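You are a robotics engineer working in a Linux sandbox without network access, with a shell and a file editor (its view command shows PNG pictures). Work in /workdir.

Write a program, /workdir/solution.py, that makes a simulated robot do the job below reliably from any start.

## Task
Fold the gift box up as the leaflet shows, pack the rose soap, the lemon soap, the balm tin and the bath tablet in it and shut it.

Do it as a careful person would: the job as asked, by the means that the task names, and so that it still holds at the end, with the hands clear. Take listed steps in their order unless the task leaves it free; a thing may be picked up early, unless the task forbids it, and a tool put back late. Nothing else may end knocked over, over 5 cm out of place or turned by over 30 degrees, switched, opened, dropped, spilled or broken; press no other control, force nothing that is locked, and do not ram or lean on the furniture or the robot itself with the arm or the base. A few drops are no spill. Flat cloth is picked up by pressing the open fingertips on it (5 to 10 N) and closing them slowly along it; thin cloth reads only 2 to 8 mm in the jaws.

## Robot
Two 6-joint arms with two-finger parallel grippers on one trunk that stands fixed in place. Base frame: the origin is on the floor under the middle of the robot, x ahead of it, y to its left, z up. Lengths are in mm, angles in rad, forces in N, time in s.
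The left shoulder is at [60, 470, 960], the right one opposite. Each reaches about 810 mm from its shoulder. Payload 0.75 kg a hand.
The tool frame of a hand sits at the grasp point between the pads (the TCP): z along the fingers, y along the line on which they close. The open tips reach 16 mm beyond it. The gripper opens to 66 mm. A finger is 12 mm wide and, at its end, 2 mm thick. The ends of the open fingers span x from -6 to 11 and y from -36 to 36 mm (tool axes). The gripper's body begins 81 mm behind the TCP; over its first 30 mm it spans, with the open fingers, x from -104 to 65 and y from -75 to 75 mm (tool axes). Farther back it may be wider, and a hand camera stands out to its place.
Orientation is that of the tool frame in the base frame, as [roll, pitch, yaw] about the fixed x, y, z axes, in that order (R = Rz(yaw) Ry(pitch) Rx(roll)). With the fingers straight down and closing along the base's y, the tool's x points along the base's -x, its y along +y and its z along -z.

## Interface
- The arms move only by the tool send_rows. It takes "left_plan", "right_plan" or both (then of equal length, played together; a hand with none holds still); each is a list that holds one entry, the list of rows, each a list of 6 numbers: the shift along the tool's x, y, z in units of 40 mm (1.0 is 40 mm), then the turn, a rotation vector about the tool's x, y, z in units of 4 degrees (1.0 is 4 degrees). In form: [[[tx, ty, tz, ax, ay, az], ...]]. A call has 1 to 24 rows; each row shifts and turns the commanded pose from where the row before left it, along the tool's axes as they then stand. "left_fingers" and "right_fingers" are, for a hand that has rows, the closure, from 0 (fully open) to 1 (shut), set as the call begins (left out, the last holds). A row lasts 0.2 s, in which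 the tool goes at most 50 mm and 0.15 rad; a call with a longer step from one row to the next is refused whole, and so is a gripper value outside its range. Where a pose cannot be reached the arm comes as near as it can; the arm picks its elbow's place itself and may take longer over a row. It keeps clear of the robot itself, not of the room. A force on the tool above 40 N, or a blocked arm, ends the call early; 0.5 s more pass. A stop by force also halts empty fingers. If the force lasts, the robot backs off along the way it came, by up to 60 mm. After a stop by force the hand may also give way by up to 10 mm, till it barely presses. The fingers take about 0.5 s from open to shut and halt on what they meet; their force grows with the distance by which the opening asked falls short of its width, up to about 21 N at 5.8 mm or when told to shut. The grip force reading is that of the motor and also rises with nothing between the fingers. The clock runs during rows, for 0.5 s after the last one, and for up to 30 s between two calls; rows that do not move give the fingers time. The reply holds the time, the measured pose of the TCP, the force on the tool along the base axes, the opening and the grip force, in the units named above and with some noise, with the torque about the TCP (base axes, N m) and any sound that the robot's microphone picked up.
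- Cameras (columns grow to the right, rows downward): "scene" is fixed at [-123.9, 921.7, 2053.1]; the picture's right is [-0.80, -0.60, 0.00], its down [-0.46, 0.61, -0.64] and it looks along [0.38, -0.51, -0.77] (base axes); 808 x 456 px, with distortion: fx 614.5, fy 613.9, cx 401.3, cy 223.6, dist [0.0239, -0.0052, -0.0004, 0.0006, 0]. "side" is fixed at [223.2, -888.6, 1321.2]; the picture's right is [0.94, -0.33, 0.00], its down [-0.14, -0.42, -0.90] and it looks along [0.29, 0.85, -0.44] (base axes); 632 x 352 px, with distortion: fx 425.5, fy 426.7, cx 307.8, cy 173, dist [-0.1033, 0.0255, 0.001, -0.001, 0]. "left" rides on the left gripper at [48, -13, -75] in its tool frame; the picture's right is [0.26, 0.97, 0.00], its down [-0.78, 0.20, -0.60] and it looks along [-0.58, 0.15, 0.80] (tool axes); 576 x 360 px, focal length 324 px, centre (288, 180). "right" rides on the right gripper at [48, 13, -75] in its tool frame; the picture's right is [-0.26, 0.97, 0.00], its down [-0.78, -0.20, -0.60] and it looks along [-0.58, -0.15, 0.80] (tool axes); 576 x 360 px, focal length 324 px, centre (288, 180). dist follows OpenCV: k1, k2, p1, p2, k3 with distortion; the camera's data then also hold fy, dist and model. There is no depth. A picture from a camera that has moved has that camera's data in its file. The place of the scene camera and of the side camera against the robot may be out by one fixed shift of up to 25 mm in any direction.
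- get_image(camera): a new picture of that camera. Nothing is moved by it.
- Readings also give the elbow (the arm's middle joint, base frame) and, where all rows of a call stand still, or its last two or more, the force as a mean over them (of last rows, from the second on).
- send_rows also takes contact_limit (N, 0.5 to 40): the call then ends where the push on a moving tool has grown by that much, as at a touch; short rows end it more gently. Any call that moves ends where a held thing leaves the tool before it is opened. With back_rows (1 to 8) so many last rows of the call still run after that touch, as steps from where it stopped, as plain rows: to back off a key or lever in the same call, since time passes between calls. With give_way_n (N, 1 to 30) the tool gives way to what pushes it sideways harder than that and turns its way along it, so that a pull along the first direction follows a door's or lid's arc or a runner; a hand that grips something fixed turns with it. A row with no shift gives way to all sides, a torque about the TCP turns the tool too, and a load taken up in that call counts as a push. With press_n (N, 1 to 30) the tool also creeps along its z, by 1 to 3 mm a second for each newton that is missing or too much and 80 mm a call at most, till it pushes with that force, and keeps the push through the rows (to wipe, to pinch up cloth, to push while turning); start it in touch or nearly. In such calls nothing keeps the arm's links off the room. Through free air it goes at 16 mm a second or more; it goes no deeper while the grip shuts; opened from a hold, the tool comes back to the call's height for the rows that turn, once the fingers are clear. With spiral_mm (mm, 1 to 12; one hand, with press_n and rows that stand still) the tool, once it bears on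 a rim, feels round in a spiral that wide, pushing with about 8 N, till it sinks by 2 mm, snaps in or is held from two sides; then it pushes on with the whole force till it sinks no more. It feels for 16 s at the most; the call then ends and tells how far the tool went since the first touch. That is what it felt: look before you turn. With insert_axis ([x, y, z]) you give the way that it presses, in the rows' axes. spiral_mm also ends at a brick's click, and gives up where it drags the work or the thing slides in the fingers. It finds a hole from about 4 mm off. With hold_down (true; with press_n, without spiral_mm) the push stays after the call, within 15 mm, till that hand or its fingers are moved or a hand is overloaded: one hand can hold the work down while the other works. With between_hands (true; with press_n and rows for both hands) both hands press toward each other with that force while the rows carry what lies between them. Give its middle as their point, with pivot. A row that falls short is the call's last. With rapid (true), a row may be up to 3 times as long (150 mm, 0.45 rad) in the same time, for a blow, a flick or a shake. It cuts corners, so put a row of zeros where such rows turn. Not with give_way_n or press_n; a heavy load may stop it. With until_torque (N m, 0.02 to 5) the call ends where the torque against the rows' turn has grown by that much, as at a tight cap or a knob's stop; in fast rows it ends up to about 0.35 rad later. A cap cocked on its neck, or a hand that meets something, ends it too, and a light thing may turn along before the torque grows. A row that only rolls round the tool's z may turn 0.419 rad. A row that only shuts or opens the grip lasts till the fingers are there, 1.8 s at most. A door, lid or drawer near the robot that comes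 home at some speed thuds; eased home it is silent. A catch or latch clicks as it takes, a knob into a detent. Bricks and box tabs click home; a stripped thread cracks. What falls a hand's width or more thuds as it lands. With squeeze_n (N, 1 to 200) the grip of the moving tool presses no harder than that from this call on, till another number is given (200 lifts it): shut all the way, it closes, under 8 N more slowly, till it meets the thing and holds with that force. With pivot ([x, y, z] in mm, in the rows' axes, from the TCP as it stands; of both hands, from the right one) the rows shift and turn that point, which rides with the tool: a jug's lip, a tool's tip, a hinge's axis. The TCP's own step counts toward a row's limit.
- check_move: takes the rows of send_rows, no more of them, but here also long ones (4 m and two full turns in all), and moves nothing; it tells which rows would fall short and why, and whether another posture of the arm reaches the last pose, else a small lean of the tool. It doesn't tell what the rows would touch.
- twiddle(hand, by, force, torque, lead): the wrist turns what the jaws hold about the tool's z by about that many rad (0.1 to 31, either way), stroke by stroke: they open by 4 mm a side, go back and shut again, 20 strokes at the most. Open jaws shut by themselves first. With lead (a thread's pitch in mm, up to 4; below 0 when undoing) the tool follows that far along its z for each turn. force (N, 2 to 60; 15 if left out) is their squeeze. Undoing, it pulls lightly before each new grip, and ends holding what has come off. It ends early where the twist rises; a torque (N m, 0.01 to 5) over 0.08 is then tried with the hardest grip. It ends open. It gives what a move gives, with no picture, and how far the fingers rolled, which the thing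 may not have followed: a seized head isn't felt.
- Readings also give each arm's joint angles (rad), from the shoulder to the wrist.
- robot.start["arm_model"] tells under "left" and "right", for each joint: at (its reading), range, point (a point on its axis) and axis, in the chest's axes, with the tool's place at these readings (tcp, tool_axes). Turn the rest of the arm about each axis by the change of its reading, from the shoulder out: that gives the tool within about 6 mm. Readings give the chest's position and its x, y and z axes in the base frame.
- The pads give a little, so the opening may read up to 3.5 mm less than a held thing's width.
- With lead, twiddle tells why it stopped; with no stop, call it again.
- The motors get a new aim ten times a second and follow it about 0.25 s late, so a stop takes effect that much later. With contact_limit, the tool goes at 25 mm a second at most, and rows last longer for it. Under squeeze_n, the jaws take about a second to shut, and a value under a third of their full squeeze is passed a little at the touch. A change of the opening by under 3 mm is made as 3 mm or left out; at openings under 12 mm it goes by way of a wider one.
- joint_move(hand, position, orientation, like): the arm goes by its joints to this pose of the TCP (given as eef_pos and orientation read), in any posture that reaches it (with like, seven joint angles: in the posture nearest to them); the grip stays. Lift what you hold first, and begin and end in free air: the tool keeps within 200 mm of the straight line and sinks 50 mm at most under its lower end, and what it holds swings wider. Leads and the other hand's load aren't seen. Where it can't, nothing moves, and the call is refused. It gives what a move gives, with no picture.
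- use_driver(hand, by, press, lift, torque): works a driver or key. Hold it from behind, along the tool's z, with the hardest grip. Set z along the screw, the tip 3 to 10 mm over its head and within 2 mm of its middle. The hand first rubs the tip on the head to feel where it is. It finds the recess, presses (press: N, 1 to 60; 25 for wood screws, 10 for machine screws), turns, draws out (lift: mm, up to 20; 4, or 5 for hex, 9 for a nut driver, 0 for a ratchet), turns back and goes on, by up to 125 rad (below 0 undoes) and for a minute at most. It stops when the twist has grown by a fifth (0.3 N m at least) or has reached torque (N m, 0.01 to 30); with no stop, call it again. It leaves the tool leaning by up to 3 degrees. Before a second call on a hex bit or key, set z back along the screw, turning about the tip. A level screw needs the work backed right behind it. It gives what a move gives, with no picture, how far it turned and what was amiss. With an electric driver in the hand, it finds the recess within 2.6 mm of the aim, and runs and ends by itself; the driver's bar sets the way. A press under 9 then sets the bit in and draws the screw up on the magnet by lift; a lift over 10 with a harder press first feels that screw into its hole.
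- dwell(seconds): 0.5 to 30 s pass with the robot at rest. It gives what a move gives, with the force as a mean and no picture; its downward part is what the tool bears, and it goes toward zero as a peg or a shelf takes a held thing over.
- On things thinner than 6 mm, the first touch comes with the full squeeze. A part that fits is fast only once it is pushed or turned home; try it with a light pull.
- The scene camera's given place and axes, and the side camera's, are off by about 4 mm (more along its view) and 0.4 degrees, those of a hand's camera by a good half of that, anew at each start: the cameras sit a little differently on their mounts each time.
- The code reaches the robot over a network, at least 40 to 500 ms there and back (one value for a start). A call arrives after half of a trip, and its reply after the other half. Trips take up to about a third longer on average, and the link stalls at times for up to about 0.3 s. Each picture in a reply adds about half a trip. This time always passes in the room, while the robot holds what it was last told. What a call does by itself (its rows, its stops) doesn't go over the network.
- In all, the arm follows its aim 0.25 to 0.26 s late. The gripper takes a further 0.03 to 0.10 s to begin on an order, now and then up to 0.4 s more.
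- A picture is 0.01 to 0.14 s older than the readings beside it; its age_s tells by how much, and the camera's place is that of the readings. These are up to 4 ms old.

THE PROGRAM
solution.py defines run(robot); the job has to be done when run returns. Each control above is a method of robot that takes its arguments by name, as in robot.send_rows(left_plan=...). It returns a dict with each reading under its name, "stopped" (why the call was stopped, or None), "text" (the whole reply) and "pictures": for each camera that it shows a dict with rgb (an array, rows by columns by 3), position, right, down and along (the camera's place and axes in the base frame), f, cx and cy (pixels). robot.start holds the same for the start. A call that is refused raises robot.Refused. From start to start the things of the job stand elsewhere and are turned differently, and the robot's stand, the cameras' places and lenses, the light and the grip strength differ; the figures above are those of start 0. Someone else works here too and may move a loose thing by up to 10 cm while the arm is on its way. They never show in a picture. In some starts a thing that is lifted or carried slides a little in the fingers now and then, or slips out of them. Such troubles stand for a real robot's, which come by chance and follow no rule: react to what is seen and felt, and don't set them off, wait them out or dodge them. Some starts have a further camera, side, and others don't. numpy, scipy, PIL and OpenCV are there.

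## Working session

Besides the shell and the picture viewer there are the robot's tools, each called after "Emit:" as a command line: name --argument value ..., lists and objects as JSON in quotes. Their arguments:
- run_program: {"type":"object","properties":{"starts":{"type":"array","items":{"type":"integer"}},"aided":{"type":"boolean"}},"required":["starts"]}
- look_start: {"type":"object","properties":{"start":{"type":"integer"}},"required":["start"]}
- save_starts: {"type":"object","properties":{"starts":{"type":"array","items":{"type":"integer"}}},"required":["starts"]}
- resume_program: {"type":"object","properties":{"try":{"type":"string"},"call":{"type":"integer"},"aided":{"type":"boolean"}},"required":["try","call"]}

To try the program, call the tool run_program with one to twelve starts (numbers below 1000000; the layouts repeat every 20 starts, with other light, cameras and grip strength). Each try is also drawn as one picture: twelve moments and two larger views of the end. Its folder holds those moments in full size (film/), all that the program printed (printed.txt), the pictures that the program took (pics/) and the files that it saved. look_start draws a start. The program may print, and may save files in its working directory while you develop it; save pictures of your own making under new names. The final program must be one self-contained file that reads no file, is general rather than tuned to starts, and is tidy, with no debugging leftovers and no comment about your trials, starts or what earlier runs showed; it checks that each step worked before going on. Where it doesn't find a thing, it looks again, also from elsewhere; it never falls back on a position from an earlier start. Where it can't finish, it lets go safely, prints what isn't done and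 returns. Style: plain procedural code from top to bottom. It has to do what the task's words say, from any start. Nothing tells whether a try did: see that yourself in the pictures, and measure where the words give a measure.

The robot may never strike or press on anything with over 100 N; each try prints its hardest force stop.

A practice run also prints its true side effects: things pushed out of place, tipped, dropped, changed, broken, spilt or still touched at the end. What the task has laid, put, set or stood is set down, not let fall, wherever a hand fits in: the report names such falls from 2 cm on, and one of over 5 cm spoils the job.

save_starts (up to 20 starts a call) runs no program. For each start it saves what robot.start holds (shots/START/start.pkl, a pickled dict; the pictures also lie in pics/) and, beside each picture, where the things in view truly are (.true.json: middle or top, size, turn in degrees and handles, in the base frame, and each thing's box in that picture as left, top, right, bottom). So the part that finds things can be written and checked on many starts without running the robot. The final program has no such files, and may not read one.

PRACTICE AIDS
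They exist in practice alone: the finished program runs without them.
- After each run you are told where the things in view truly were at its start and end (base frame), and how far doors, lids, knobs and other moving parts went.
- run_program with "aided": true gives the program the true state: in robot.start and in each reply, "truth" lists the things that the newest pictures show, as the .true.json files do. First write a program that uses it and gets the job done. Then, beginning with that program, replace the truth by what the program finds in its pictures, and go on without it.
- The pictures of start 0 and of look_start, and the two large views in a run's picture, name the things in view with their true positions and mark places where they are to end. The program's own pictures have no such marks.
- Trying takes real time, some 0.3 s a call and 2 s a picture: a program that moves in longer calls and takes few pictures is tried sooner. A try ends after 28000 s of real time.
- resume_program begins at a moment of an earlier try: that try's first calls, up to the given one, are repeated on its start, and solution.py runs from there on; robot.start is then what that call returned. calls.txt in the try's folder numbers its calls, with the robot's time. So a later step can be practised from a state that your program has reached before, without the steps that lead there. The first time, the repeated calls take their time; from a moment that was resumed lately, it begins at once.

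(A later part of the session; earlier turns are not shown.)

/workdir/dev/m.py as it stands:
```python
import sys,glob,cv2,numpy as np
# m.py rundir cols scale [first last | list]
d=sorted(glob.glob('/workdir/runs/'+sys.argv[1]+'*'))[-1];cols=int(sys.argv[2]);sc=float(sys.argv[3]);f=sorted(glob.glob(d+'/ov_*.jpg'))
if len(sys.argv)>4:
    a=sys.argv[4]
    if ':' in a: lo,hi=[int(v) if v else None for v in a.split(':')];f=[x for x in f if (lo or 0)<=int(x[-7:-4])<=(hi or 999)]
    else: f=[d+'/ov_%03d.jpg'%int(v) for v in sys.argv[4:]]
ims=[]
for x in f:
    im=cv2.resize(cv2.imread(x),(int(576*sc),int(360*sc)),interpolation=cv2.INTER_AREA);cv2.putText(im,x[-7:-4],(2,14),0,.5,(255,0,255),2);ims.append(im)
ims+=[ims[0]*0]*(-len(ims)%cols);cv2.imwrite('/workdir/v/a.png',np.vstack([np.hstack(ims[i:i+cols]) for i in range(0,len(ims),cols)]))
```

```bash
cd /workdir; wc src/*.py dev/dbg.py; cat src/6_lid.py src/7_run.py
```

```text
  264  1500 11348 src/1_core.py
  356  2401 18027 src/2_vision.py
   96   464  3651 src/3_survey.py
  158  1022  7933 src/4_things.py
  315  1974 14122 src/5_fold.py
  189  1061  7881 src/6_lid.py
   32   102   972 src/7_run.py
   70   287  4572 dev/dbg.py
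 1480  8811 68506 total
# ---------------------------------------------------------------- the lid

def lid_frame(back, lid):
    """The middle of the lid's crease, and axes across the lid, along it and out of its inner face."""
    cos, sin = unit(back + lid)
    return np.r_[0, (-81.5, 1.5) + 43.2 * unit(180 - back)], np.array([X, (0, -cos, sin), (0, sin, cos)]).T


def lid_stop(lid_angles, place, R, force=NONE):
    """A stop whose place and force are given along the lid's axes."""
    origin, axes = lid_frame(*lid_angles)
    return at(origin + axes @ place, R, axes @ force)


def lid_angles():
    return angle('back'), angle('lid')


def hold_tray():
    hold_down('left', np.array([0, 0, 3]), aim(-90, 30))


def observe_lid(guesses=({},)):
    origin, axes = lid_frame(*lid_angles())
    observe('right', origin + axes @ (0, 115, 0), aim(90, 0, 0), 250, guesses)


def raise_back():
    """Takes hold of the lifted lid and draws the back wall up by it."""
    def stop(back, lid, pull=0, along=162):
        return lid_stop((back, lid), (0, along, 0), aim(90, np.clip(90 - back - lid, -5, 40), 90), pull * Y)

    travel('right', stop(0, 4, 0, 210), 170, -1, 60)
    move('right', [stop(0, lid, 0, 160) for lid in (4, 20, 35, 55)], -1, step=15)
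    move('right', [stop(0, 55)], 0, 0, rest=3)
    move('right', [stop(*a) for a in ((0, 55, 4), (15, 55, 7), (30, 50, 6), (45, 45, 6), (60, 40, 6), (45, 30), (28, 25))], step=8)
    grip('right', FULL_WIDTH)
    move('right', [stop(28, 25, 0, 215)])
    unsettle()
    expect({'back': 28, 'lid': 18}, 8)


def fold_back():
    hold_tray()
    for attempt in range(6):
        observe_lid([{'back': back, 'lid': lid} for back, lid in ((0, 0), (0, 10), (0, 22), (15, 20), (28, 18))])
        if angle('back') > 18:
            return
        if sum(lid_angles()) > 9:
            raise_back()
        else:
            lift_edge('right', 'lid', (0, -312), aim(90, 12, 90), 7, 0.19, (6, 20, 40, 55), 30)
    raise Failed('the back wall would not rise')


def twist_wing(s):
    """Pinches a wing from beyond the lid's end and turns it in round its crease."""
    lid = lid_angles()

    def stop(degrees, along=115):
        out, up = 22 * unit(degrees)
        return lid_stop(lid, (s * (72 + out), along, up), aim(90, 90 - sum(lid), 90 - s * degrees))

    start = angle(WINGS[s])
    travel('right', stop(start, 215), 200, width=FULL_WIDTH)
    move('right', [stop(start)], step=15)
    grip('right', 0)
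    move('right', [stop(degrees) for degrees in (*np.linspace(start, 110, 10), 95, 80, 68, 55)], step=8)
    grip('right', 24)
    move('right', [stop(55, 200)])
    unsettle()
    expect({WINGS[s]: 52})


def crush_wing(s):
    """Pushes a wing over and squeezes it flat onto the lid, so that it springs back to a right angle."""
    lid, start = lid_angles(), angle(WINGS[s])

    def pose(roll):
        return aim(90, 90 - sum(lid), 90 - s * (roll - 180))

    def stop(degrees, roll, push, off=1.5, along=114):
        out, up = 29 * unit(degrees) + off * unit(degrees - 90) - 8 * unit(roll)
        return lid_stop(lid, (s * (72 + out), along, up), pose(roll), s * push * unit(degrees + 90)[0] * X)

    finger = np.sign(pose(180)[:, 1] @ lid_frame(*lid)[1][:, 2])
    travel('right', stop(start, 118, 0, 14, 205), 200, finger, FULL_WIDTH)
    move('right', [stop(start, 118, 0, 14)], finger, step=15)
    move('right', [stop(degrees, 118, push) for degrees, push in zip(np.linspace(start, 100, 4), (0, 3, 5, 6))] + [stop(118, 122, 6)],
         finger, step=5, brace=braced('left', -8 * s * X))
    grip('right', 0, 5, squeeze_n=10)
    move('right', [lid_stop(lid, (42 * s, 114, 2), pose(150)), lid_stop(lid, (47 * s, 114, 2), pose(178))], step=5, rest=1,
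         brace=braced('left', NONE))
    grip('right', 0, squeeze_n=200)
    grip('right', 30)
    move('right', [lid_stop(lid, (47 * s, 205, 2), pose(178))])
    unsettle()
    expect({WINGS[s]: 90})


WINGS = {-1: 'near wing', 1: 'far wing'}


def fold_wing(s):
    hold_tray()
    for attempt in range(6):
        observe_lid(each(WINGS[s], (0, 30, 52, 75, 92)))
        if stands(WINGS[s], 86 - attempt):
            return
        (twist_wing if angle(WINGS[s]) < 40 else crush_wing)(s)
    raise Failed(f'the {WINGS[s]} would not stay in')


def twist_flap():
    """Pinches the flap and turns it in round its crease."""
    rest = lid_angles()
    low = (rest[0] - 6, rest[1] - 6)

    def stop(lid, degrees, off=0):
        origin, axes = lid_frame(*lid)
        R = turn(X, 90 - sum(lid) - degrees) @ turn(Y, -35) @ aim(90, 0, 90)
        return at(origin + axes @ np.r_[-5, (153.3, 0) + 12 * unit(degrees)] - off * R[:, 2], R)

    start = angle('flap')
    travel('right', stop(rest, start, 58), 200, width=FULL_WIDTH)
    move('right', [stop(rest, start)], step=15)
    grip('right', 0)
    move('right', [stop(low, degrees) for degrees in (*np.linspace(start, 110, 10)[1:], 95, 80)] + [stop(rest, 55)], step=8)
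    grip('right', 40)
    move('right', [stop(rest, 55, 58)])
    unsettle()
    expect({'flap': 54})


def fold_flap():
    hold_tray()
    for attempt in range(4):
        observe_lid(each('flap', (0, 30, 55)))
        if stands('flap', 42):
            return
        twist_flap()
    raise Failed('the flap would not stay in')


# ---------------------------------------------------------------- shutting

def push_stop(back, lid, push=0, along=75, off=1.5):
    """The right hand's stop with both fingertips against the lid's outer face."""
    origin, axes = lid_frame(back, lid)
    R = aim(90, 50, 0)
    return at(origin + axes @ (0, along, -off) + R[:, 0] * np.interp(back + lid, (130, 150), (5.5, -8.5)) * -1, R, push * axes[:, 2])


def tuck_stop(lid, along, pad, push=0, pull=0, off=1.5):
    """The left hand's stop with its back finger on the lid's outer face, meeting it at the angle pad."""
    return lid_stop((88, lid), (0, along, -off), aim(-90, pad + lid - 182, -90), np.array([0, -pull, push]))


def raise_lid():
    """Pushes the lid up and over while the left hand holds the front wall down."""
    back, lid = lid_angles()
    hold_down('left', np.array([0, 79, 44]), aim(-90, 45), 14)
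    travel('right', at((0, -300, 110), aim(90, 50, 0)), 200, width=50)
    move('right', [at((0, -260, 85), aim(90, 50, 0)), push_stop(back, lid, 0, 85, 14), push_stop(back, lid, 0, 85)], step=15)
    move('right', [push_stop(*a) for a in ((40, 28, 1, 82), (55, 34, 1.5, 78), (70, 40, 2), (82, 44, 2), (90, 48, 2.5), (91, 57, 3))], step=7)
    move('right', [(*push_stop(90, 58)[:2], -3.5 * Z)])
    settle('left')
    move('left', [here('left'), here('left', (0, 0, 5)), here('left', (0, 30, 22)), here('left', (0, 80, 65))], step=15)
    unsettle()
    expect({'back': 90, 'lid': 57}, 6)


def tuck_lid():
    """Takes the lid over with the left hand, steers the flap in behind the front wall and presses the lid home."""
    def backstop(force):
        return [at((0, -86, 34), aim(90, 60, 0), force * Y)]

    move('left', [at((0, 140, 170), aim(-90, 35, -90)), tuck_stop(57, 135, 160, off=25)], -1, FULL_WIDTH, step=20)
    move('left', [tuck_stop(57, 135, 160), tuck_stop(65, 135, 150, 1.5)], -1, step=6)
    move('right', [push_stop(90, 57, 0, 60, 15), at((0, -105, 70), aim(90, 60, 0)), at((0, -100, 34), aim(90, 60, 0))] + backstop(0), step=10)
    move('left', [tuck_stop(67, 135, 115, 1.5)], -1, step=6)
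    move('left', [tuck_stop(67, 135, 115, 1.5)], -1, 47, rest=1)
    for lid, along, push, pull in ((67, 122, 1.5, 5), (67, 112, 1.5, 8.5), (76, 112, 2, 8.5), (83, 112, 2, 8.5), (83, 132, 3, 0), (92, 132, 10, 0)):
        move('left', [tuck_stop(lid, along, 115, push, pull)], -1, step=4, brace=backstop(0.9 * pull))
    move('left', [tuck_stop(90, 132, 115, off=4), tuck_stop(90, 132, 115, off=70)], -1, step=8, brace=[at((0, -120, 60), aim(90, 60, 0))])
    unsettle()
    expect({'back': 90, 'lid': 88, 'flap': 88}, 6)


# ---------------------------------------------------------------- the job

SLOTS_IN_TRAY = {'lemon soap': (-30, -32), 'rose soap': (30, -32), 'balm tin': (-30, 27), 'bath tablet': (30, 27)}


def in_tray(name):
    return np.abs(in_box(world.things[name][0])[:2]).max() < 58


def pack():
    let_go('left')
    park('right')
    for _ in range(3):
        for name, slot in SLOTS_IN_TRAY.items():
            if not in_tray(name):
                shift_thing(name, (at((*slot, 3), np.eye(3))[0], 90 + world.state[PART['box']][3]), 50)
        unsettle()
        observe('left', (0, 0, 0), aim(-90, 12, -90), 260)
        find_things(THINGS, box_frame()[1][1])
        if all(map(in_tray, THINGS)):
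            return
    raise Failed('not everything is in the box')


def work_place(y):
    return np.clip(390, world.edge + 50, world.edge + 140), y


def make_room():
    clear_things(265)
    x = world.edge + 140
    drag_blank((x, max(-100, -100 + 0.9 * (x - 420))))
```

```bash
cd /workdir; cat src/1_core.py; cat dev/dbg.py; cat dev/b.sh
```

```text
"""Fold the gift box as its leaflet shows, pack the four toiletries in it and shut it.

One Kalman filter holds the arms' and cameras' errors, the box's place and the angle of every crease.
It is fed by matching a model of the card to pictures. All folding moves are given in the box's frame:
origin on the counter under the middle of the base, y toward the front wall, x away from the robot.
Lengths are in mm, forces in N, crease and tool angles in degrees.
"""
from types import SimpleNamespace

import cv2
import numpy as np
from scipy.spatial.transform import Rotation

HANDS = ('left', 'right')
OTHER = {'left': 'right', 'right': 'left'}
SIDE = {'left': 1, 'right': -1}
X, Y, Z = np.eye(3)
NONE = np.zeros(3)
world = SimpleNamespace()


class Failed(Exception):
    """A step did not work."""


# ---------------------------------------------------------------- geometry

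def rot(vector):
    return cv2.Rodrigues(np.array(vector, float))[0]


def rotvec(R):
    return Rotation.from_matrix(R).as_rotvec()


def turn(axis, degrees):
    return rot(np.radians(degrees) * axis)


def aim(heading, tilt, roll=0):
    """Fingers down, swung by tilt toward heading, then rolled about themselves."""
    return turn(Z, heading) @ turn(Y, 180 - tilt) @ turn(Z, roll)


def unit(degrees):
    return np.array([np.cos(np.radians(degrees)), np.sin(np.radians(degrees))])


# ---------------------------------------------------------------- the arms

JOINT_AXES = np.array([-Z, Y, Y, -Z, Y, -Z])
REAL_JOINTS = [0, 1, 3, 4, 5, 6]
STIFFNESS = np.array([56, 245, 160, 48, 80, 32])              # N m per rad
SAG = np.array([0, 2.8, 2.8, 9, 5, 0]) / 1000                 # rad per N m of weight
FRICTION = np.array([5.1, 2.5, 3.3, 2, 3, 5.5]) / 1000        # rad by which a moving joint trails
LOAD_FRICTION = np.array([0, 1.4, 1.7, 4, 0, 0]) / 1000       # and more per N m of weight
FULL_WIDTH = 66
TIP = 17


def read_pose(reply, hand):
    return np.array(reply[hand + '_eef_pos'], float), Rotation.from_euler('xyz', reply[hand + '_orientation']).as_matrix()


def picture_axes(picture):
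    return np.array([picture['right'], picture['down'], picture['along']], float).T


def new_arm(start, hand):
    model = start['arm_model'][hand]
    points = np.array([model['point'][i] for i in REAL_JOINTS] + [model['tcp']])
    points[0] = points[1]
    R, links, limits = np.eye(3), [], []
    for axis, i, link in zip(JOINT_AXES, REAL_JOINTS, np.diff(points, axis=0)):
        sense = np.sign(R @ axis @ model['axis'][i])
        R = R @ rot(axis * sense * model['at'][i])
        links.append(R.T @ link)
        limits.append(sorted(sense * np.array(model['range'][i])))
    p, R = read_pose(start, hand)
    picture = start['pictures'][hand]
    arm = SimpleNamespace(shoulder=points[0] + start['chest position'], links=np.array(links), limits=np.array(limits),
                          camera_place=R.T @ (picture['position'] - p), camera_axes=R.T @ picture_axes(picture),
                          sent=(p, R), wanted=(p, R), force=NONE, drift=np.zeros(6), width=FULL_WIDTH)
    arm.q = inverse(arm, p, R)[0]
    return arm


def forward(arm, q):
    """The tool's place and axes, and each joint's place and axis."""
    R, p, points, axes = np.eye(3), arm.shoulder, [], []
    for angle, axis, link in zip(q, JOINT_AXES, arm.links):
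        points.append(p)
        axes.append(R @ axis)
        R = R @ rot(axis * angle)
        p = p + R @ link
    return p, R, np.array(points), np.array(axes)


def inverse(arm, p, R):
    """Joint angles for a tool pose, and how much room they leave (below zero: out of reach)."""
    upper, fore = np.linalg.norm(arm.links[1]), arm.links[2, 2] + arm.links[3, 2]
    wrist = p - R[:, 2] * (arm.links[4, 2] + arm.links[5, 2]) - arm.shoulder
    span = np.linalg.norm(wrist)
    bend = np.arccos(np.clip((span ** 2 - upper ** 2 - fore ** 2) / (2 * upper * fore), -1, 1))
    lean = np.arccos(wrist[2] / span) - np.arctan2(fore * np.sin(bend), upper + fore * np.cos(bend))
    crank = np.arctan2(arm.links[1, 0], arm.links[1, 2])
    waist = -np.arctan2(wrist[1], wrist[0])
    M = rot(-Y * (lean + bend)) @ rot(Z * waist) @ R
    q = np.array([waist, lean - crank, bend + crank,
                  -np.arctan2(M[1, 2], M[0, 2]), np.arccos(np.clip(M[2, 2], -1, 1)), -np.arctan2(M[2, 1], -M[2, 0])])
    return q, min((q - arm.limits[:, 0]).min(), (arm.limits[:, 1] - q).min(), q[4] - 0.15, (upper + fore - span - 4) / 150)


def true_pose(hand, q, state=None):
    """Where the tool really is when the motors stand at q."""
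    state = world.state if state is None else state
    error = state[PART[hand]]
    p, R = forward(world.arms[hand], q + error[:6] + state[PART['sway']])[:2]
    return p + error[6:9], R


def motor_angles(hand, p, R):
    error = world.state[PART[hand]]
    q, room = inverse(world.arms[hand], p - error[6:9], R)
    return q - error[:6], room


def command(arm, q, drift, lever, force):
    """The pose to ask for so that the soft joints come to rest at q and push with force at the tool point lever."""
    p, R, points, axes = forward(arm, q)
    centres = [(points[1] + points[2]) / 2, (points[2] + points[4]) / 2, p + R @ (-15, 0, -90)]
    weight = np.zeros(6)
    for centre, newtons, last in zip(centres, (8.8, 7.8, 8.3), (2, 3, 6)):
        weight[:last] += np.sum(np.cross(centre - points, -newtons * Z) * axes, 1)[:last] / 1000
    push = np.sum(np.cross(p + R @ lever - points, force) * axes, 1) / 1000
    return forward(arm, q - SAG * weight + drift * (FRICTION + LOAD_FRICTION * np.abs(weight)) + push / STIFFNESS)[:2]


def tip_lever(finger, width):
    """The end of finger -1 or +1, or the middle between both ends (0), in the tool's frame."""
    return np.array([0, finger * width / 2, TIP])


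def plan(hand, stops, finger, width, step):
    """Commands that lead a fingertip straight through the stops (place, orientation, force)."""
    arm = world.arms[hand]
    q, drift, opening, force, commands = arm.q, arm.drift, arm.width, arm.force, []
    p, R = true_pose(hand, q)
    p = p + R @ tip_lever(finger, opening)
    for p_end, R_end, force_end in stops:
        q_start, (q_end, room) = q, motor_angles(hand, p_end - R_end @ tip_lever(finger, width), R_end)
        if room < -0.02:
            raise Failed(f'the {hand} hand cannot reach {np.round(p_end)}')
        count = 1 + int(max(np.linalg.norm(p_end - p) / step, np.abs(q_end - q).max() / 0.1, np.linalg.norm(force_end - force) / 6))
        for share in np.linspace(0, 1, count + 1)[1:]:
            opening += np.clip(width - opening, -22, 22)
            lever, blend = tip_lever(finger, opening), q_start + share * (q_end - q_start)
            R = true_pose(hand, blend)[1]
            straight, room = motor_angles(hand, p + share * (p_end - p) - R @ lever, R)
            q_next = straight if room > -0.02 else blend
            drift, q = np.clip(drift + (q_next - q) / 0.002, -1, 1), q_next
            commands.append(command(arm, q, drift, lever, force + share * (force_end - force)))
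        p, force = p_end, force_end
    return commands, dict(q=q, drift=drift, force=force, width=width, wanted=commands[-1])


def rows_for(arm, commands):
    rows, (p, R) = [], arm.sent
    for p_next, R_next in commands:
        swing = rotvec(R.T @ R_next)
        count = 1 + int(max(np.linalg.norm(p_next - p) / 48, np.linalg.norm(swing) / 0.145))
        for i in range(count):
            shift = (R @ rot(swing * i / count)).T @ (p_next - p) / count
            rows.append([*(shift / 40).tolist(), *(np.degrees(swing) / count / 4).tolist()])
        p, R = p_next, R_next
    arm.sent = p, R
    return rows


def take_over(hand):
    """Holds the hand where it is, so that the pose from which the next rows start is known exactly."""
    arm = world.arms[hand]
    p, R = arm.sent = command(arm, inverse(arm, *read_pose(world.reply, hand))[0], np.zeros(6), NONE, NONE)
    try:
        world.robot.joint_move(hand=hand, position=p.tolist(), orientation=Rotation.from_matrix(R).as_euler('xyz').tolist(),
                               like=world.reply[hand + '_joint angles'])
    except world.robot.Refused:
        pass


def play(commands, rest=0, **options):
    """Sends each hand's commands. Tells whether they ran to their end."""
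    rows = {hand: rows_for(world.arms[hand], commands[hand]) for hand in commands}
    count = max(map(len, rows.values())) + rest
    for first in range(0, count, 24):
        plans = {hand + '_plan': [(rows[hand] + [[0] * 6] * count)[first:min(first + 24, count)]] for hand in rows}
        reply = world.reply = world.robot.send_rows(**plans, **options)
        world.clicks += reply['text'].count('click')
        if reply['stopped'] or 'out of reach' in reply['text']:
            for hand in HANDS if reply['stopped'] else rows:
                take_over(hand)
            return False
    return True


def move(hand, stops, finger=0, width=None, step=25, rest=0, brace=None, slip_ends=False, **options):
    """Leads a fingertip through the stops; the other hand meanwhile goes through the stops in brace."""
    width = world.arms[hand].width if width is None else width
    if width != world.arms[hand].width:
        options[hand + '_fingers'] = float(np.clip(1 - width / FULL_WIDTH, 0, 1))
    plans = {hand: plan(hand, stops, finger, width, step)}
    if brace:
        plans[OTHER[hand]] = plan(OTHER[hand], brace, 0, world.arms[OTHER[hand]].width, step)
    for h in plans:
        vars(world.arms[h]).update(plans[h][1])
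    done = play({h: plans[h][0] for h in plans}, rest, **options)
    if not done and not slip_ends and 'held thing' in str(world.reply['stopped']):
        options.pop('squeeze_n', None)
        done = play({h: [world.arms[h].wanted] for h in HANDS}, rest, **options)
    if not done:
        for arm, h in zip(world.arms.values(), HANDS):
            arm.q, arm.force = inverse(arm, *read_pose(world.reply, h))[0], NONE
        raise Failed(f"the {hand} hand was stopped ({world.reply['stopped'] or 'out of reach'})")


def grip(hand, width, rest=3, **options):
    """Sets the opening with the arm at rest and returns what it reads."""
    world.arms[hand].width = width
    play({hand: []}, rest, **{hand + '_fingers': float(np.clip(1 - width / FULL_WIDTH, 0, 1))}, **options)
    return world.reply[hand + '_opening']


def box_frame():
    x, y, z, yaw = world.state[PART['box']]
    return turn(Z, yaw), np.array([x, y, z])


def at(place, R, force=NONE):
    """A stop given in the box's frame."""
    axes, origin = box_frame()
    return origin + axes @ place, axes @ R, axes @ force


def in_box(p):
    axes, origin = box_frame()
    return axes.T @ (p - origin)


def here(hand, shift=NONE, force=NONE):
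    """The stop where the hand was last sent, with a shift and a force along the box's axes."""
    p, R = true_pose(hand, world.arms[hand].q)
    return p + TIP * R[:, 2] + box_frame()[0] @ shift, R, box_frame()[0] @ force


def felt_tip(hand, finger=0):
    """Where a fingertip has got to, in the box's frame."""
    p, R = true_pose(hand, inverse(world.arms[hand], *read_pose(world.reply, hand))[0])
    return in_box(p + R @ tip_lever(finger, world.reply[hand + '_opening']))


def reachable(hand, stop, room=0.03):
    return motor_angles(hand, stop[0] - TIP * stop[1][:, 2], stop[1])[1] > room


# ======== development only
import pickle,zlib,base64,builtins,traceback
np.set_printoptions(precision=1,suppress=True,linewidth=200)
_f=open('out.txt','w');D=SimpleNamespace(n=0,ang={},say=1,box=None,things={},shots=[],res=None,pend='')
def say(*a): builtins.print(*a,file=_f,flush=True)
def print(*a): builtins.print(*a);say('PRINT',*a)
SIM={'front wall':'front','wall top':'top','inner wall':'inner','back wall':'back','lid':'lid','lid flap':'flap','left side':'far','right side':'near','left front ear':'far front ear','right front ear':'near front ear','left back ear':'far back ear','right back ear':'near back ear','left lid wing':'far wing','right lid wing':'near wing'}
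def short(n): return n if ' ' not in n else ''.join(w[0] for w in n.split())
def note(r):
    D.fresh={}
    for x in r.get('truth') or []:
        D.things[x['name']]=x
        if x['name']=='gift box':
            b=(*x['centre'][:2],x['yaw']%360-180,x['tilt'])
            if D.box is None or np.abs(np.array(b)-D.box).max()>1.5: D.box=b;D.pend+=' box(%.0f,%.0f y%.0f t%.0f)'%b
        elif x['name'][9:] in SIM and 'now' in x:
            n=SIM[x['name'][9:]];D.fresh[n]=x['now']
            if abs(x['now']-D.ang.get(n,0))>1.5: D.ang[n]=x['now'];D.pend+=f" {short(n)}={x['now']:.0f}"
def pend(): s=D.pend;D.pend='';return s
class Spy:
    def __init__(s,robot): s.r=robot;s.start=robot.start;s.Refused=robot.Refused
    def __getattr__(s,k):
        def call(**a):
            D.n+=1;r=getattr(s.r,k)(**a);note(r)
            if k=='get_image': D.pic=r['pictures'][a['camera']]
            else:
                ex=[l for l in r['text'].split('\n') if l.strip() and not l.startswith(('left','right','time','chest','truth'))]
                if ex: D.pend+=' !!'+' '.join(ex)[:160]
            return r
        return call
_move,_look,_grip,_fit,_take=move,look,grip,fit,take_picture
def move(hand,stops,finger=0,width=None,step=25,*a,**k):
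    try: _move(hand,stops,finger,width,step,*a,**k)
    finally:
        w=in_box(stops[-1][0]);e=felt_tip(hand,finger)-w
        if D.say and (step<20 or D.pend or np.abs(e).max()>6): say(f"{D.n} {hand[0]}{w.round().astype(int).tolist()} e{e.round().astype(int).tolist()} o{world.reply[hand+'_opening']:.0f}".replace(', ',' ')+pend())
def grip(hand,width,*a,**k):
    r=_grip(hand,width,*a,**k)
    if D.say: say(f'{D.n} grip {hand[0]} {width:.0f}->{r:.1f}'+pend())
    return r
def fit(*a,**k):
    r=_fit(*a,**k);D.res.append(r) if D.res is not None else 0;return r
def take_picture(name):
    D.shot=_take(name);D.shots.append((D.n,name,D.pic,world.state.copy(),world.cov.copy(),dict(D.ang),dict(D.fresh),world.arms[name].force if name in HANDS else NONE));return D.shot
def overlay(shot,state):
    im=np.ascontiguousarray(shot.rgb[...,::-1].clip(0,255).astype(np.uint8));pa,fl,px,nr,cut=visible_rim(shot,state)
    if len(px):
        o,f=match_rim(shot,px,nr,cut,3)
        for u,g in zip(px,f&(np.abs(o)<1.5)): cv2.circle(im,tuple(int(v) for v in np.round(u)),1,(0,255,255) if g else (0,0,255),-1)
    return im
def look(name,*a,**k):
    D.res=[];b=world.state[PART['box']].copy();s=_look(name,*a,**k);r=max(D.res,key=lambda r:r.score)
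    d=' '.join(f'{short(n)}={angle(n):.0f}/{v:.0f}' for n,v in D.fresh.items() if abs(angle(n)-v)>3.5)
    say(f"{D.n} LOOK {name} {'' if s else 'FAILED '}n{len(D.res)} hits{r.hits} {r.share:.2f} m{r.missing:.2f} s{sorted(round(x.score) for x in D.res)[::-1][:3]} {world.state[PART['box']]} {d}"+pend())
    cv2.imwrite(f'ov_{D.n:03d}.jpg',overlay(D.shot,world.state));D.res=None;return s
def peek(c='side'):
    r=world.robot.get_image(camera=c);cv2.imwrite(f'ov_{D.n:03d}.jpg',np.asarray(r['pictures'][c]['rgb'])[...,::-1]);say(D.n,'peek'+pend())
def angles(): say('   ',' '.join(f'{short(k)}={v:.0f}({angle(k):.0f})' for k,v in D.ang.items()))
def checkpoint(name):
    say('== checkpoint',name,'call',D.n);pickle.dump(({k:v for k,v in vars(world).items() if k not in('robot','reply')},D.n,D.ang,D.box),open(f'ck_{name}.pkl','wb'))
def run(robot):
    robot=Spy(robot);note(robot.start)
    try:
        if CK:
            w,D.n,D.ang,D.box=pickle.loads(zlib.decompress(base64.b64decode(CK)));vars(world).update(w);world.robot=robot;world.reply=robot.start
        test(robot)
    except Exception: say(traceback.format_exc()[-900:]);peek('scene')
    pickle.dump((vars(world).get('arms'),D.shots),open('shots.pkl','wb'))
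def things():
    for n in THINGS: say('  ',n,world.things[n][0],world.things[n][1] and round(world.things[n][1]),D.things.get(n,{}).get('centre'),D.things.get(n,{}).get('yaw'))
#!/bin/sh
# usage: b.sh [ck.pkl] < test code
cd /workdir
cat src/*.py dev/dbg.py > solution.py
python3 -c "
import sys,zlib,base64
print('CK=%r'%(base64.b64encode(zlib.compress(open(sys.argv[1],'rb').read())) if len(sys.argv)>1 else None))" $1 >> solution.py
cat >> solution.py
python3 -m py_compile solution.py
```

```bash
cd /workdir; cat src/3_survey.py src/4_things.py; python3 dev/m.py 085 3 0.7 -6:; ls runs/085_start5 runs/085_start5/pics | tail -40
```

```text
# ---------------------------------------------------------------- getting about and looking round

def travel(hand, stop, height, finger=0, width=None):
    """Goes up to a height over the counter, across, and down to a stop."""
    level = box_frame()[1][2] + height
    now = here(hand)
    stops = [(np.r_[p[:2], level], R, NONE) for p, R, _ in (now, stop) if p[2] < level - 5]
    stops = [s for s in stops if reachable(hand, s, 0)]
    move(hand, stops + [stop], finger, width, step=45)


def presses(hand):
    return world.arms[hand].force.any()


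def park(hand, y=430):
    place = np.array([270, y * SIDE[hand], COUNTER_HEIGHT + 230])
    if np.linalg.norm(here(hand)[0] - place) > 30:
        travel(hand, (place, aim(0, 0), NONE), 170, width=FULL_WIDTH)


def make_way_for(hand):
    if not presses(OTHER[hand]):
        park(OTHER[hand])


def viewpoint(hand, target, R, distance):
    """A stop from which the hand's camera sees a point of the box's frame above the fingertips, drawn in till it is in reach."""
    arm = world.arms[hand]
    p, R, force = at(target - R @ (arm.camera_place + distance * np.array([-0.42, 0.13 * SIDE[hand], 0.9]) - TIP * Z), R)
    for _ in range(40):
        if reachable(hand, (p, R), 0.1):
            break
        inward = (arm.shoulder - p) * (1, 1, 0)
        p = p + 8 * inward / np.linalg.norm(inward)
    return p, R, force


def view(hand, target, R, distance=230, height=110, **options):
    make_way_for(hand)
    travel(hand, viewpoint(hand, target, R, distance), height, width=FULL_WIDTH)
    return look(hand, **options)


def heading_to(hand, target):
    """The direction from a shoulder to a point, in the box's frame."""
    x, y, _ = target - in_box(world.arms[hand].shoulder)
    return np.degrees(np.arctan2(y, x))


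def find_blank():
    for attempt in range(3):
        shot = take_picture('scene')
        result = fit(shot, search(shot, world.state, 400, range(-45, 46, 3)), world.cov, 8)
        if trusted(result) and result.hits > 200:
            world.state, world.cov = result.state, result.cov
            return
        for hand in HANDS:
            travel(hand, (np.array([200, (520 + 100 * attempt) * SIDE[hand], COUNTER_HEIGHT + 260]), aim(30 * SIDE[hand], 0), NONE), 200)
    raise Failed('the flat box was not found')


def calibrate(hand):
    """Learns an arm's errors from several views of the flat blank."""
    shots, side = [], SIDE[hand]
    views = [((-20, -20), 0, 5, 0, 330), ((-40, 60), -25, 25, 90, 290), ((-40, -60), -25, 25, -80, 290), ((-30, 40), 10, 0, -40, 250),
             ((-40, -120), -10, 35, -60, 300), ((-40, 0), 0, 15, 60, 300)]
    for (x, y), swing, tilt, roll, distance in views:
        target = np.array([x, y, 0])
        R = aim(heading_to(hand, target) + swing * side, tilt, roll * side)
        shot = view(hand, target, R, distance, 150, reach=(60, 30, 20)[min(len(shots), 2)])
        if shot:
            shots.append(shot)
        if len(shots) == 4:
            calibrate_mount(hand, shots)
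            return shots
    raise Failed(f'the {hand} camera did not make out the flat box')


def begin(robot):
    world.robot, world.reply, world.clicks, world.things = robot, robot.start, 0, {}
    world.arms = {hand: new_arm(robot.start, hand) for hand in HANDS}
    world.state, world.cov = np.zeros(len(SPREAD)), np.diag(SPREAD ** 2)
    world.state[PART['box']] = 450, 0, COUNTER_HEIGHT, 0
    for hand in HANDS:
        take_over(hand)


def survey():
    find_blank()
    world.edge = find_edge(calibrate('left') + calibrate('right'))
    park('right')
    look('scene')
    find_things(THINGS, box_frame()[1][1] + 280)


# ---------------------------------------------------------------- the toiletries and the counter

# Hue and its tolerance, least saturation, and the length and width of the coloured part.
THINGS = {'rose soap': (334, 30, 0.06, 52, 36), 'lemon soap': (55, 14, 0.2, 52, 36),
          'balm tin': (220, 14, 0.22, 31, 31), 'bath tablet': (276, 23, 0.15, 42, 42)}
THING_HEIGHT = 18


def spot(shot, name, middle, reach):
    """Where a thing lies within reach of a point on the counter: its place and the heading of its length, or None."""
    hue, tolerance, saturation, length, width = THINGS[name]
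    cell = 1 if reach < 200 else 2
    grid = counter_grid(middle, reach, cell)
    grey = shot.rgb[(shot.card < 0) & (np.ptp(shot.rgb, axis=2) < 0.18 * shot.light)]
    balance = np.median(grey / grey.mean(1, keepdims=True), 0) if len(grey) > 500 else 1
    hsv = cv2.cvtColor(cv2.GaussianBlur(shot.rgb, (0, 0), 0.8) / np.float32(255 * balance), cv2.COLOR_RGB2HSV)
    coloured = np.float32((np.abs((hsv[..., 0] - hue + 180) % 360 - 180) < tolerance) & (hsv[..., 1] > saturation) & (hsv[..., 2] > 0.2))
    mask = sample(coloured, project(shot, shot.camera, grid + THING_HEIGHT * Z)) > 0.5
    if name != 'balm tin':
        mask &= sample(coloured, project(shot, shot.camera, grid + Z)) > 0.5
    mask = cv2.morphologyEx(np.uint8(mask), cv2.MORPH_OPEN, np.ones((3, 3)))
    mask = cv2.morphologyEx(mask, cv2.MORPH_CLOSE, np.ones((1 + 12 // cell,) * 2))
    best = (0.3 if shot.name in HANDS else 0.6, None)
    for contour in cv2.findContours(mask, cv2.RETR_EXTERNAL, cv2.CHAIN_APPROX_NONE)[0]:
        points = grid[contour[:, 0, 1], contour[:, 0, 0], :2].astype(np.float32)
        centre, (a, b), heading = cv2.minAreaRect(points)
        area = cv2.contourArea(cv2.convexHull(points)) / (length * width * (0.95 if length > width else 0.785))
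        misfit = abs(max(a, b) / length - 1) + abs(min(a, b) / width - 1) + abs(area - 1) / 2
        if misfit < best[0] and centre[0] < world.edge + 330:
            best = (misfit, (np.array([*centre, middle[2]]), heading + 90 * (a < b) if length > width else None))
    return best[1]


def find_edge(shots):
    """The x of the counter's front edge, where its speckled stone begins."""
    grid = counter_grid(box_frame()[1] - (160, 0, 0), 330, 2)[125:200]
    votes = np.zeros(len(grid))
    for shot in shots:
        pixels = project(shot, camera_pose(shot, world.state), grid)
        light, card = sample(shot.light, pixels), sample(shot.card, pixels)
        speckle = cv2.blur(np.abs(np.diff(light, axis=1, prepend=0)), (9, 1)) / (light + 20)
        for i in range(7, len(grid) - 7):
            stone, floor = slice(i, i + 6), slice(i - 7, i - 1)
            votes[i] += np.sum((card[stone].mean(0) < -0.6) & (card[floor].max(0) < 0.5) & (light[floor].min(0) > 0)
                               & (speckle[stone].min(0) > 1.5 * np.median(speckle[floor], 0))
                               & (light[i:i + 2].mean(0) > 1.12 * light[i - 3:i - 1].mean(0)))
    if votes.max() < 20:
        raise Failed("the counter's edge was not found")
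    return grid[np.argmax(votes), 0, 0] - 1


def glance(name):
    shot = take_picture(name)
    shot.camera = camera_pose(shot, world.state)
    return shot


def on_counter(x, y):
    return np.array([x, y, box_frame()[1][2]])


def find_things(names, y):
    """Notes where things lie, looking along the counter with the left hand's camera, first at y, and with the scene camera."""
    missing = list(names)
    for camera, shift in (('left', 0), ('scene', 0), ('left', 120), ('left', -150), ('left', -300), ('scene', 0)):
        middle = on_counter(world.edge + 130, np.clip(y + shift, -150, 520))
        if camera == 'left':
            travel('left', viewpoint('left', in_box(middle), aim(heading_to('left', in_box(middle)), 15), 320), 170, width=FULL_WIDTH)
        else:
            park('left', 700)
        shot = glance(camera)
        for name in list(missing):
            found = spot(shot, name, middle, 400)
            if found:
                world.things[name] = found
                missing.remove(name)
        if not missing:
            return
    raise Failed(f'the {missing[0]} was not found')


def thing_stop(place, heading, lean, height):
    """The left hand's stop at a thing whose length points along heading, with the fingertips at a height over its underside."""
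    R = turn(Z, heading - 90) @ turn(X, -lean) @ aim(0, 0, 90)
    return place + (height - low_corner(R)[2]) * Z + 8 * R[:, 2] * (1, 1, 0), R, NONE


def grasp_for(name, goal):
    """The heading and the least lean at which the left hand reaches both a thing and its goal."""
    place, heading = world.things[name]
    headings = (90, 110, 130) if heading is None else sorted((heading % 180, heading % 180 - 180, heading % 180 + 180), key=lambda h: abs(h - 100))
    for lean in range(8, 40, 4):
        for heading in headings:
            if all(reachable('left', thing_stop(*where, lean, height), 0.08) for where in ((place, heading), goal) for height in (3, 70)):
                return heading, lean
    raise Failed(f'the {name} is out of reach')


def pick(name, goal):
    """Takes a thing in the left hand, looking at it from just above first. Returns how it is held, or None if it is not."""
    for _ in range(4):
        place, (heading, lean) = world.things[name][0], grasp_for(name, goal)
        travel('left', thing_stop(place + 25 * np.r_[unit(heading), 0], heading, lean, 75), 90, width=FULL_WIDTH)
        found = spot(glance('left'), name, place, 130)
        if not found:
            find_things([name], place[1])
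            continue
        world.things[name] = found
        if np.linalg.norm(found[0] - place) < 20:
            break
    else:
        return None
    place, (heading, lean) = found[0], grasp_for(name, goal)
    size = max(THINGS[name][4], 41 * (found[1] is None))
    move('left', [thing_stop(place, heading, lean, height) for height in (35, 3)], width=size + 20, step=12, rest=1)
    if abs(grip('left', 0, 5, squeeze_n=10) - size + 1) < 5:
        return place, heading, lean
    grip('left', FULL_WIDTH, squeeze_n=200)
    move('left', [thing_stop(place, heading, lean, 60)])
    return None


def shift_thing(name, goal, clearance):
    """Sets a thing down at goal (place, heading), carrying it no higher than it must."""
    for _ in range(5):
        held = pick(name, goal)
        if not held:
            continue
        (place, heading, lean), size = held, world.reply['left_opening']
        world.things[name] = goal[0], world.things[name][1] and goal[1]
        way = [thing_stop(place, heading, lean, 3 + clearance), thing_stop(*goal, lean, 3 + clearance - (goal[0] - place)[2]),
               thing_stop(*goal, lean, 14), thing_stop(*goal, lean, 2)]
        try:
            move('left', way, step=20, rest=1, slip_ends=True)
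            arrived = world.reply['left_opening'] > size - 8
        except Failed:
            arrived = False
            if world.reply['left_opening'] > size - 8:
                raise
        grip('left', min(size + 16, FULL_WIDTH), squeeze_n=200)
        move('left', [here('left', 60 * Z)])
        if arrived:
            return
        find_things([name], (place + goal[0])[1] / 2)
    raise Failed(f'the {name} could not be carried')


def clear_things(line):
    """Puts the things that lie where the box is to be folded into a row beyond a line on the left."""
    for name in sorted(THINGS, key=lambda name: -world.things[name][0][1]):
        place = world.things[name][0]
        if place[1] < line:
            others = np.array([world.things[other][0] for other in THINGS if other != name])
            row = [on_counter(world.edge + x, line + y) for y in (25, 75) for x in (240, 175, 110, 45)]
            shift_thing(name, (max(row, key=lambda p: min(np.linalg.norm(others - p, axis=1).min(), 60)), 90), 27)
    park('left')


317_right.json
317_right.png
328_right.json
328_right.png
330_right.json
330_right.png
340_right.json
340_right.png
351_right.json
351_right.png
353_right.json
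353_right.png
365_right.json
365_right.png
375_left.json
375_left.png
377_left.json
377_left.png
385_left.json
385_left.png
392_left.json
392_left.png
400_left.json
400_left.png
407_left.json
407_left.png
409_left.json
409_left.png
411_scene.json
411_scene.png
413_left.json
413_left.png
415_left.json
415_left.png
417_left.json
417_left.png
419_scene.json
419_scene.png
420_scene.json
420_scene.png
```

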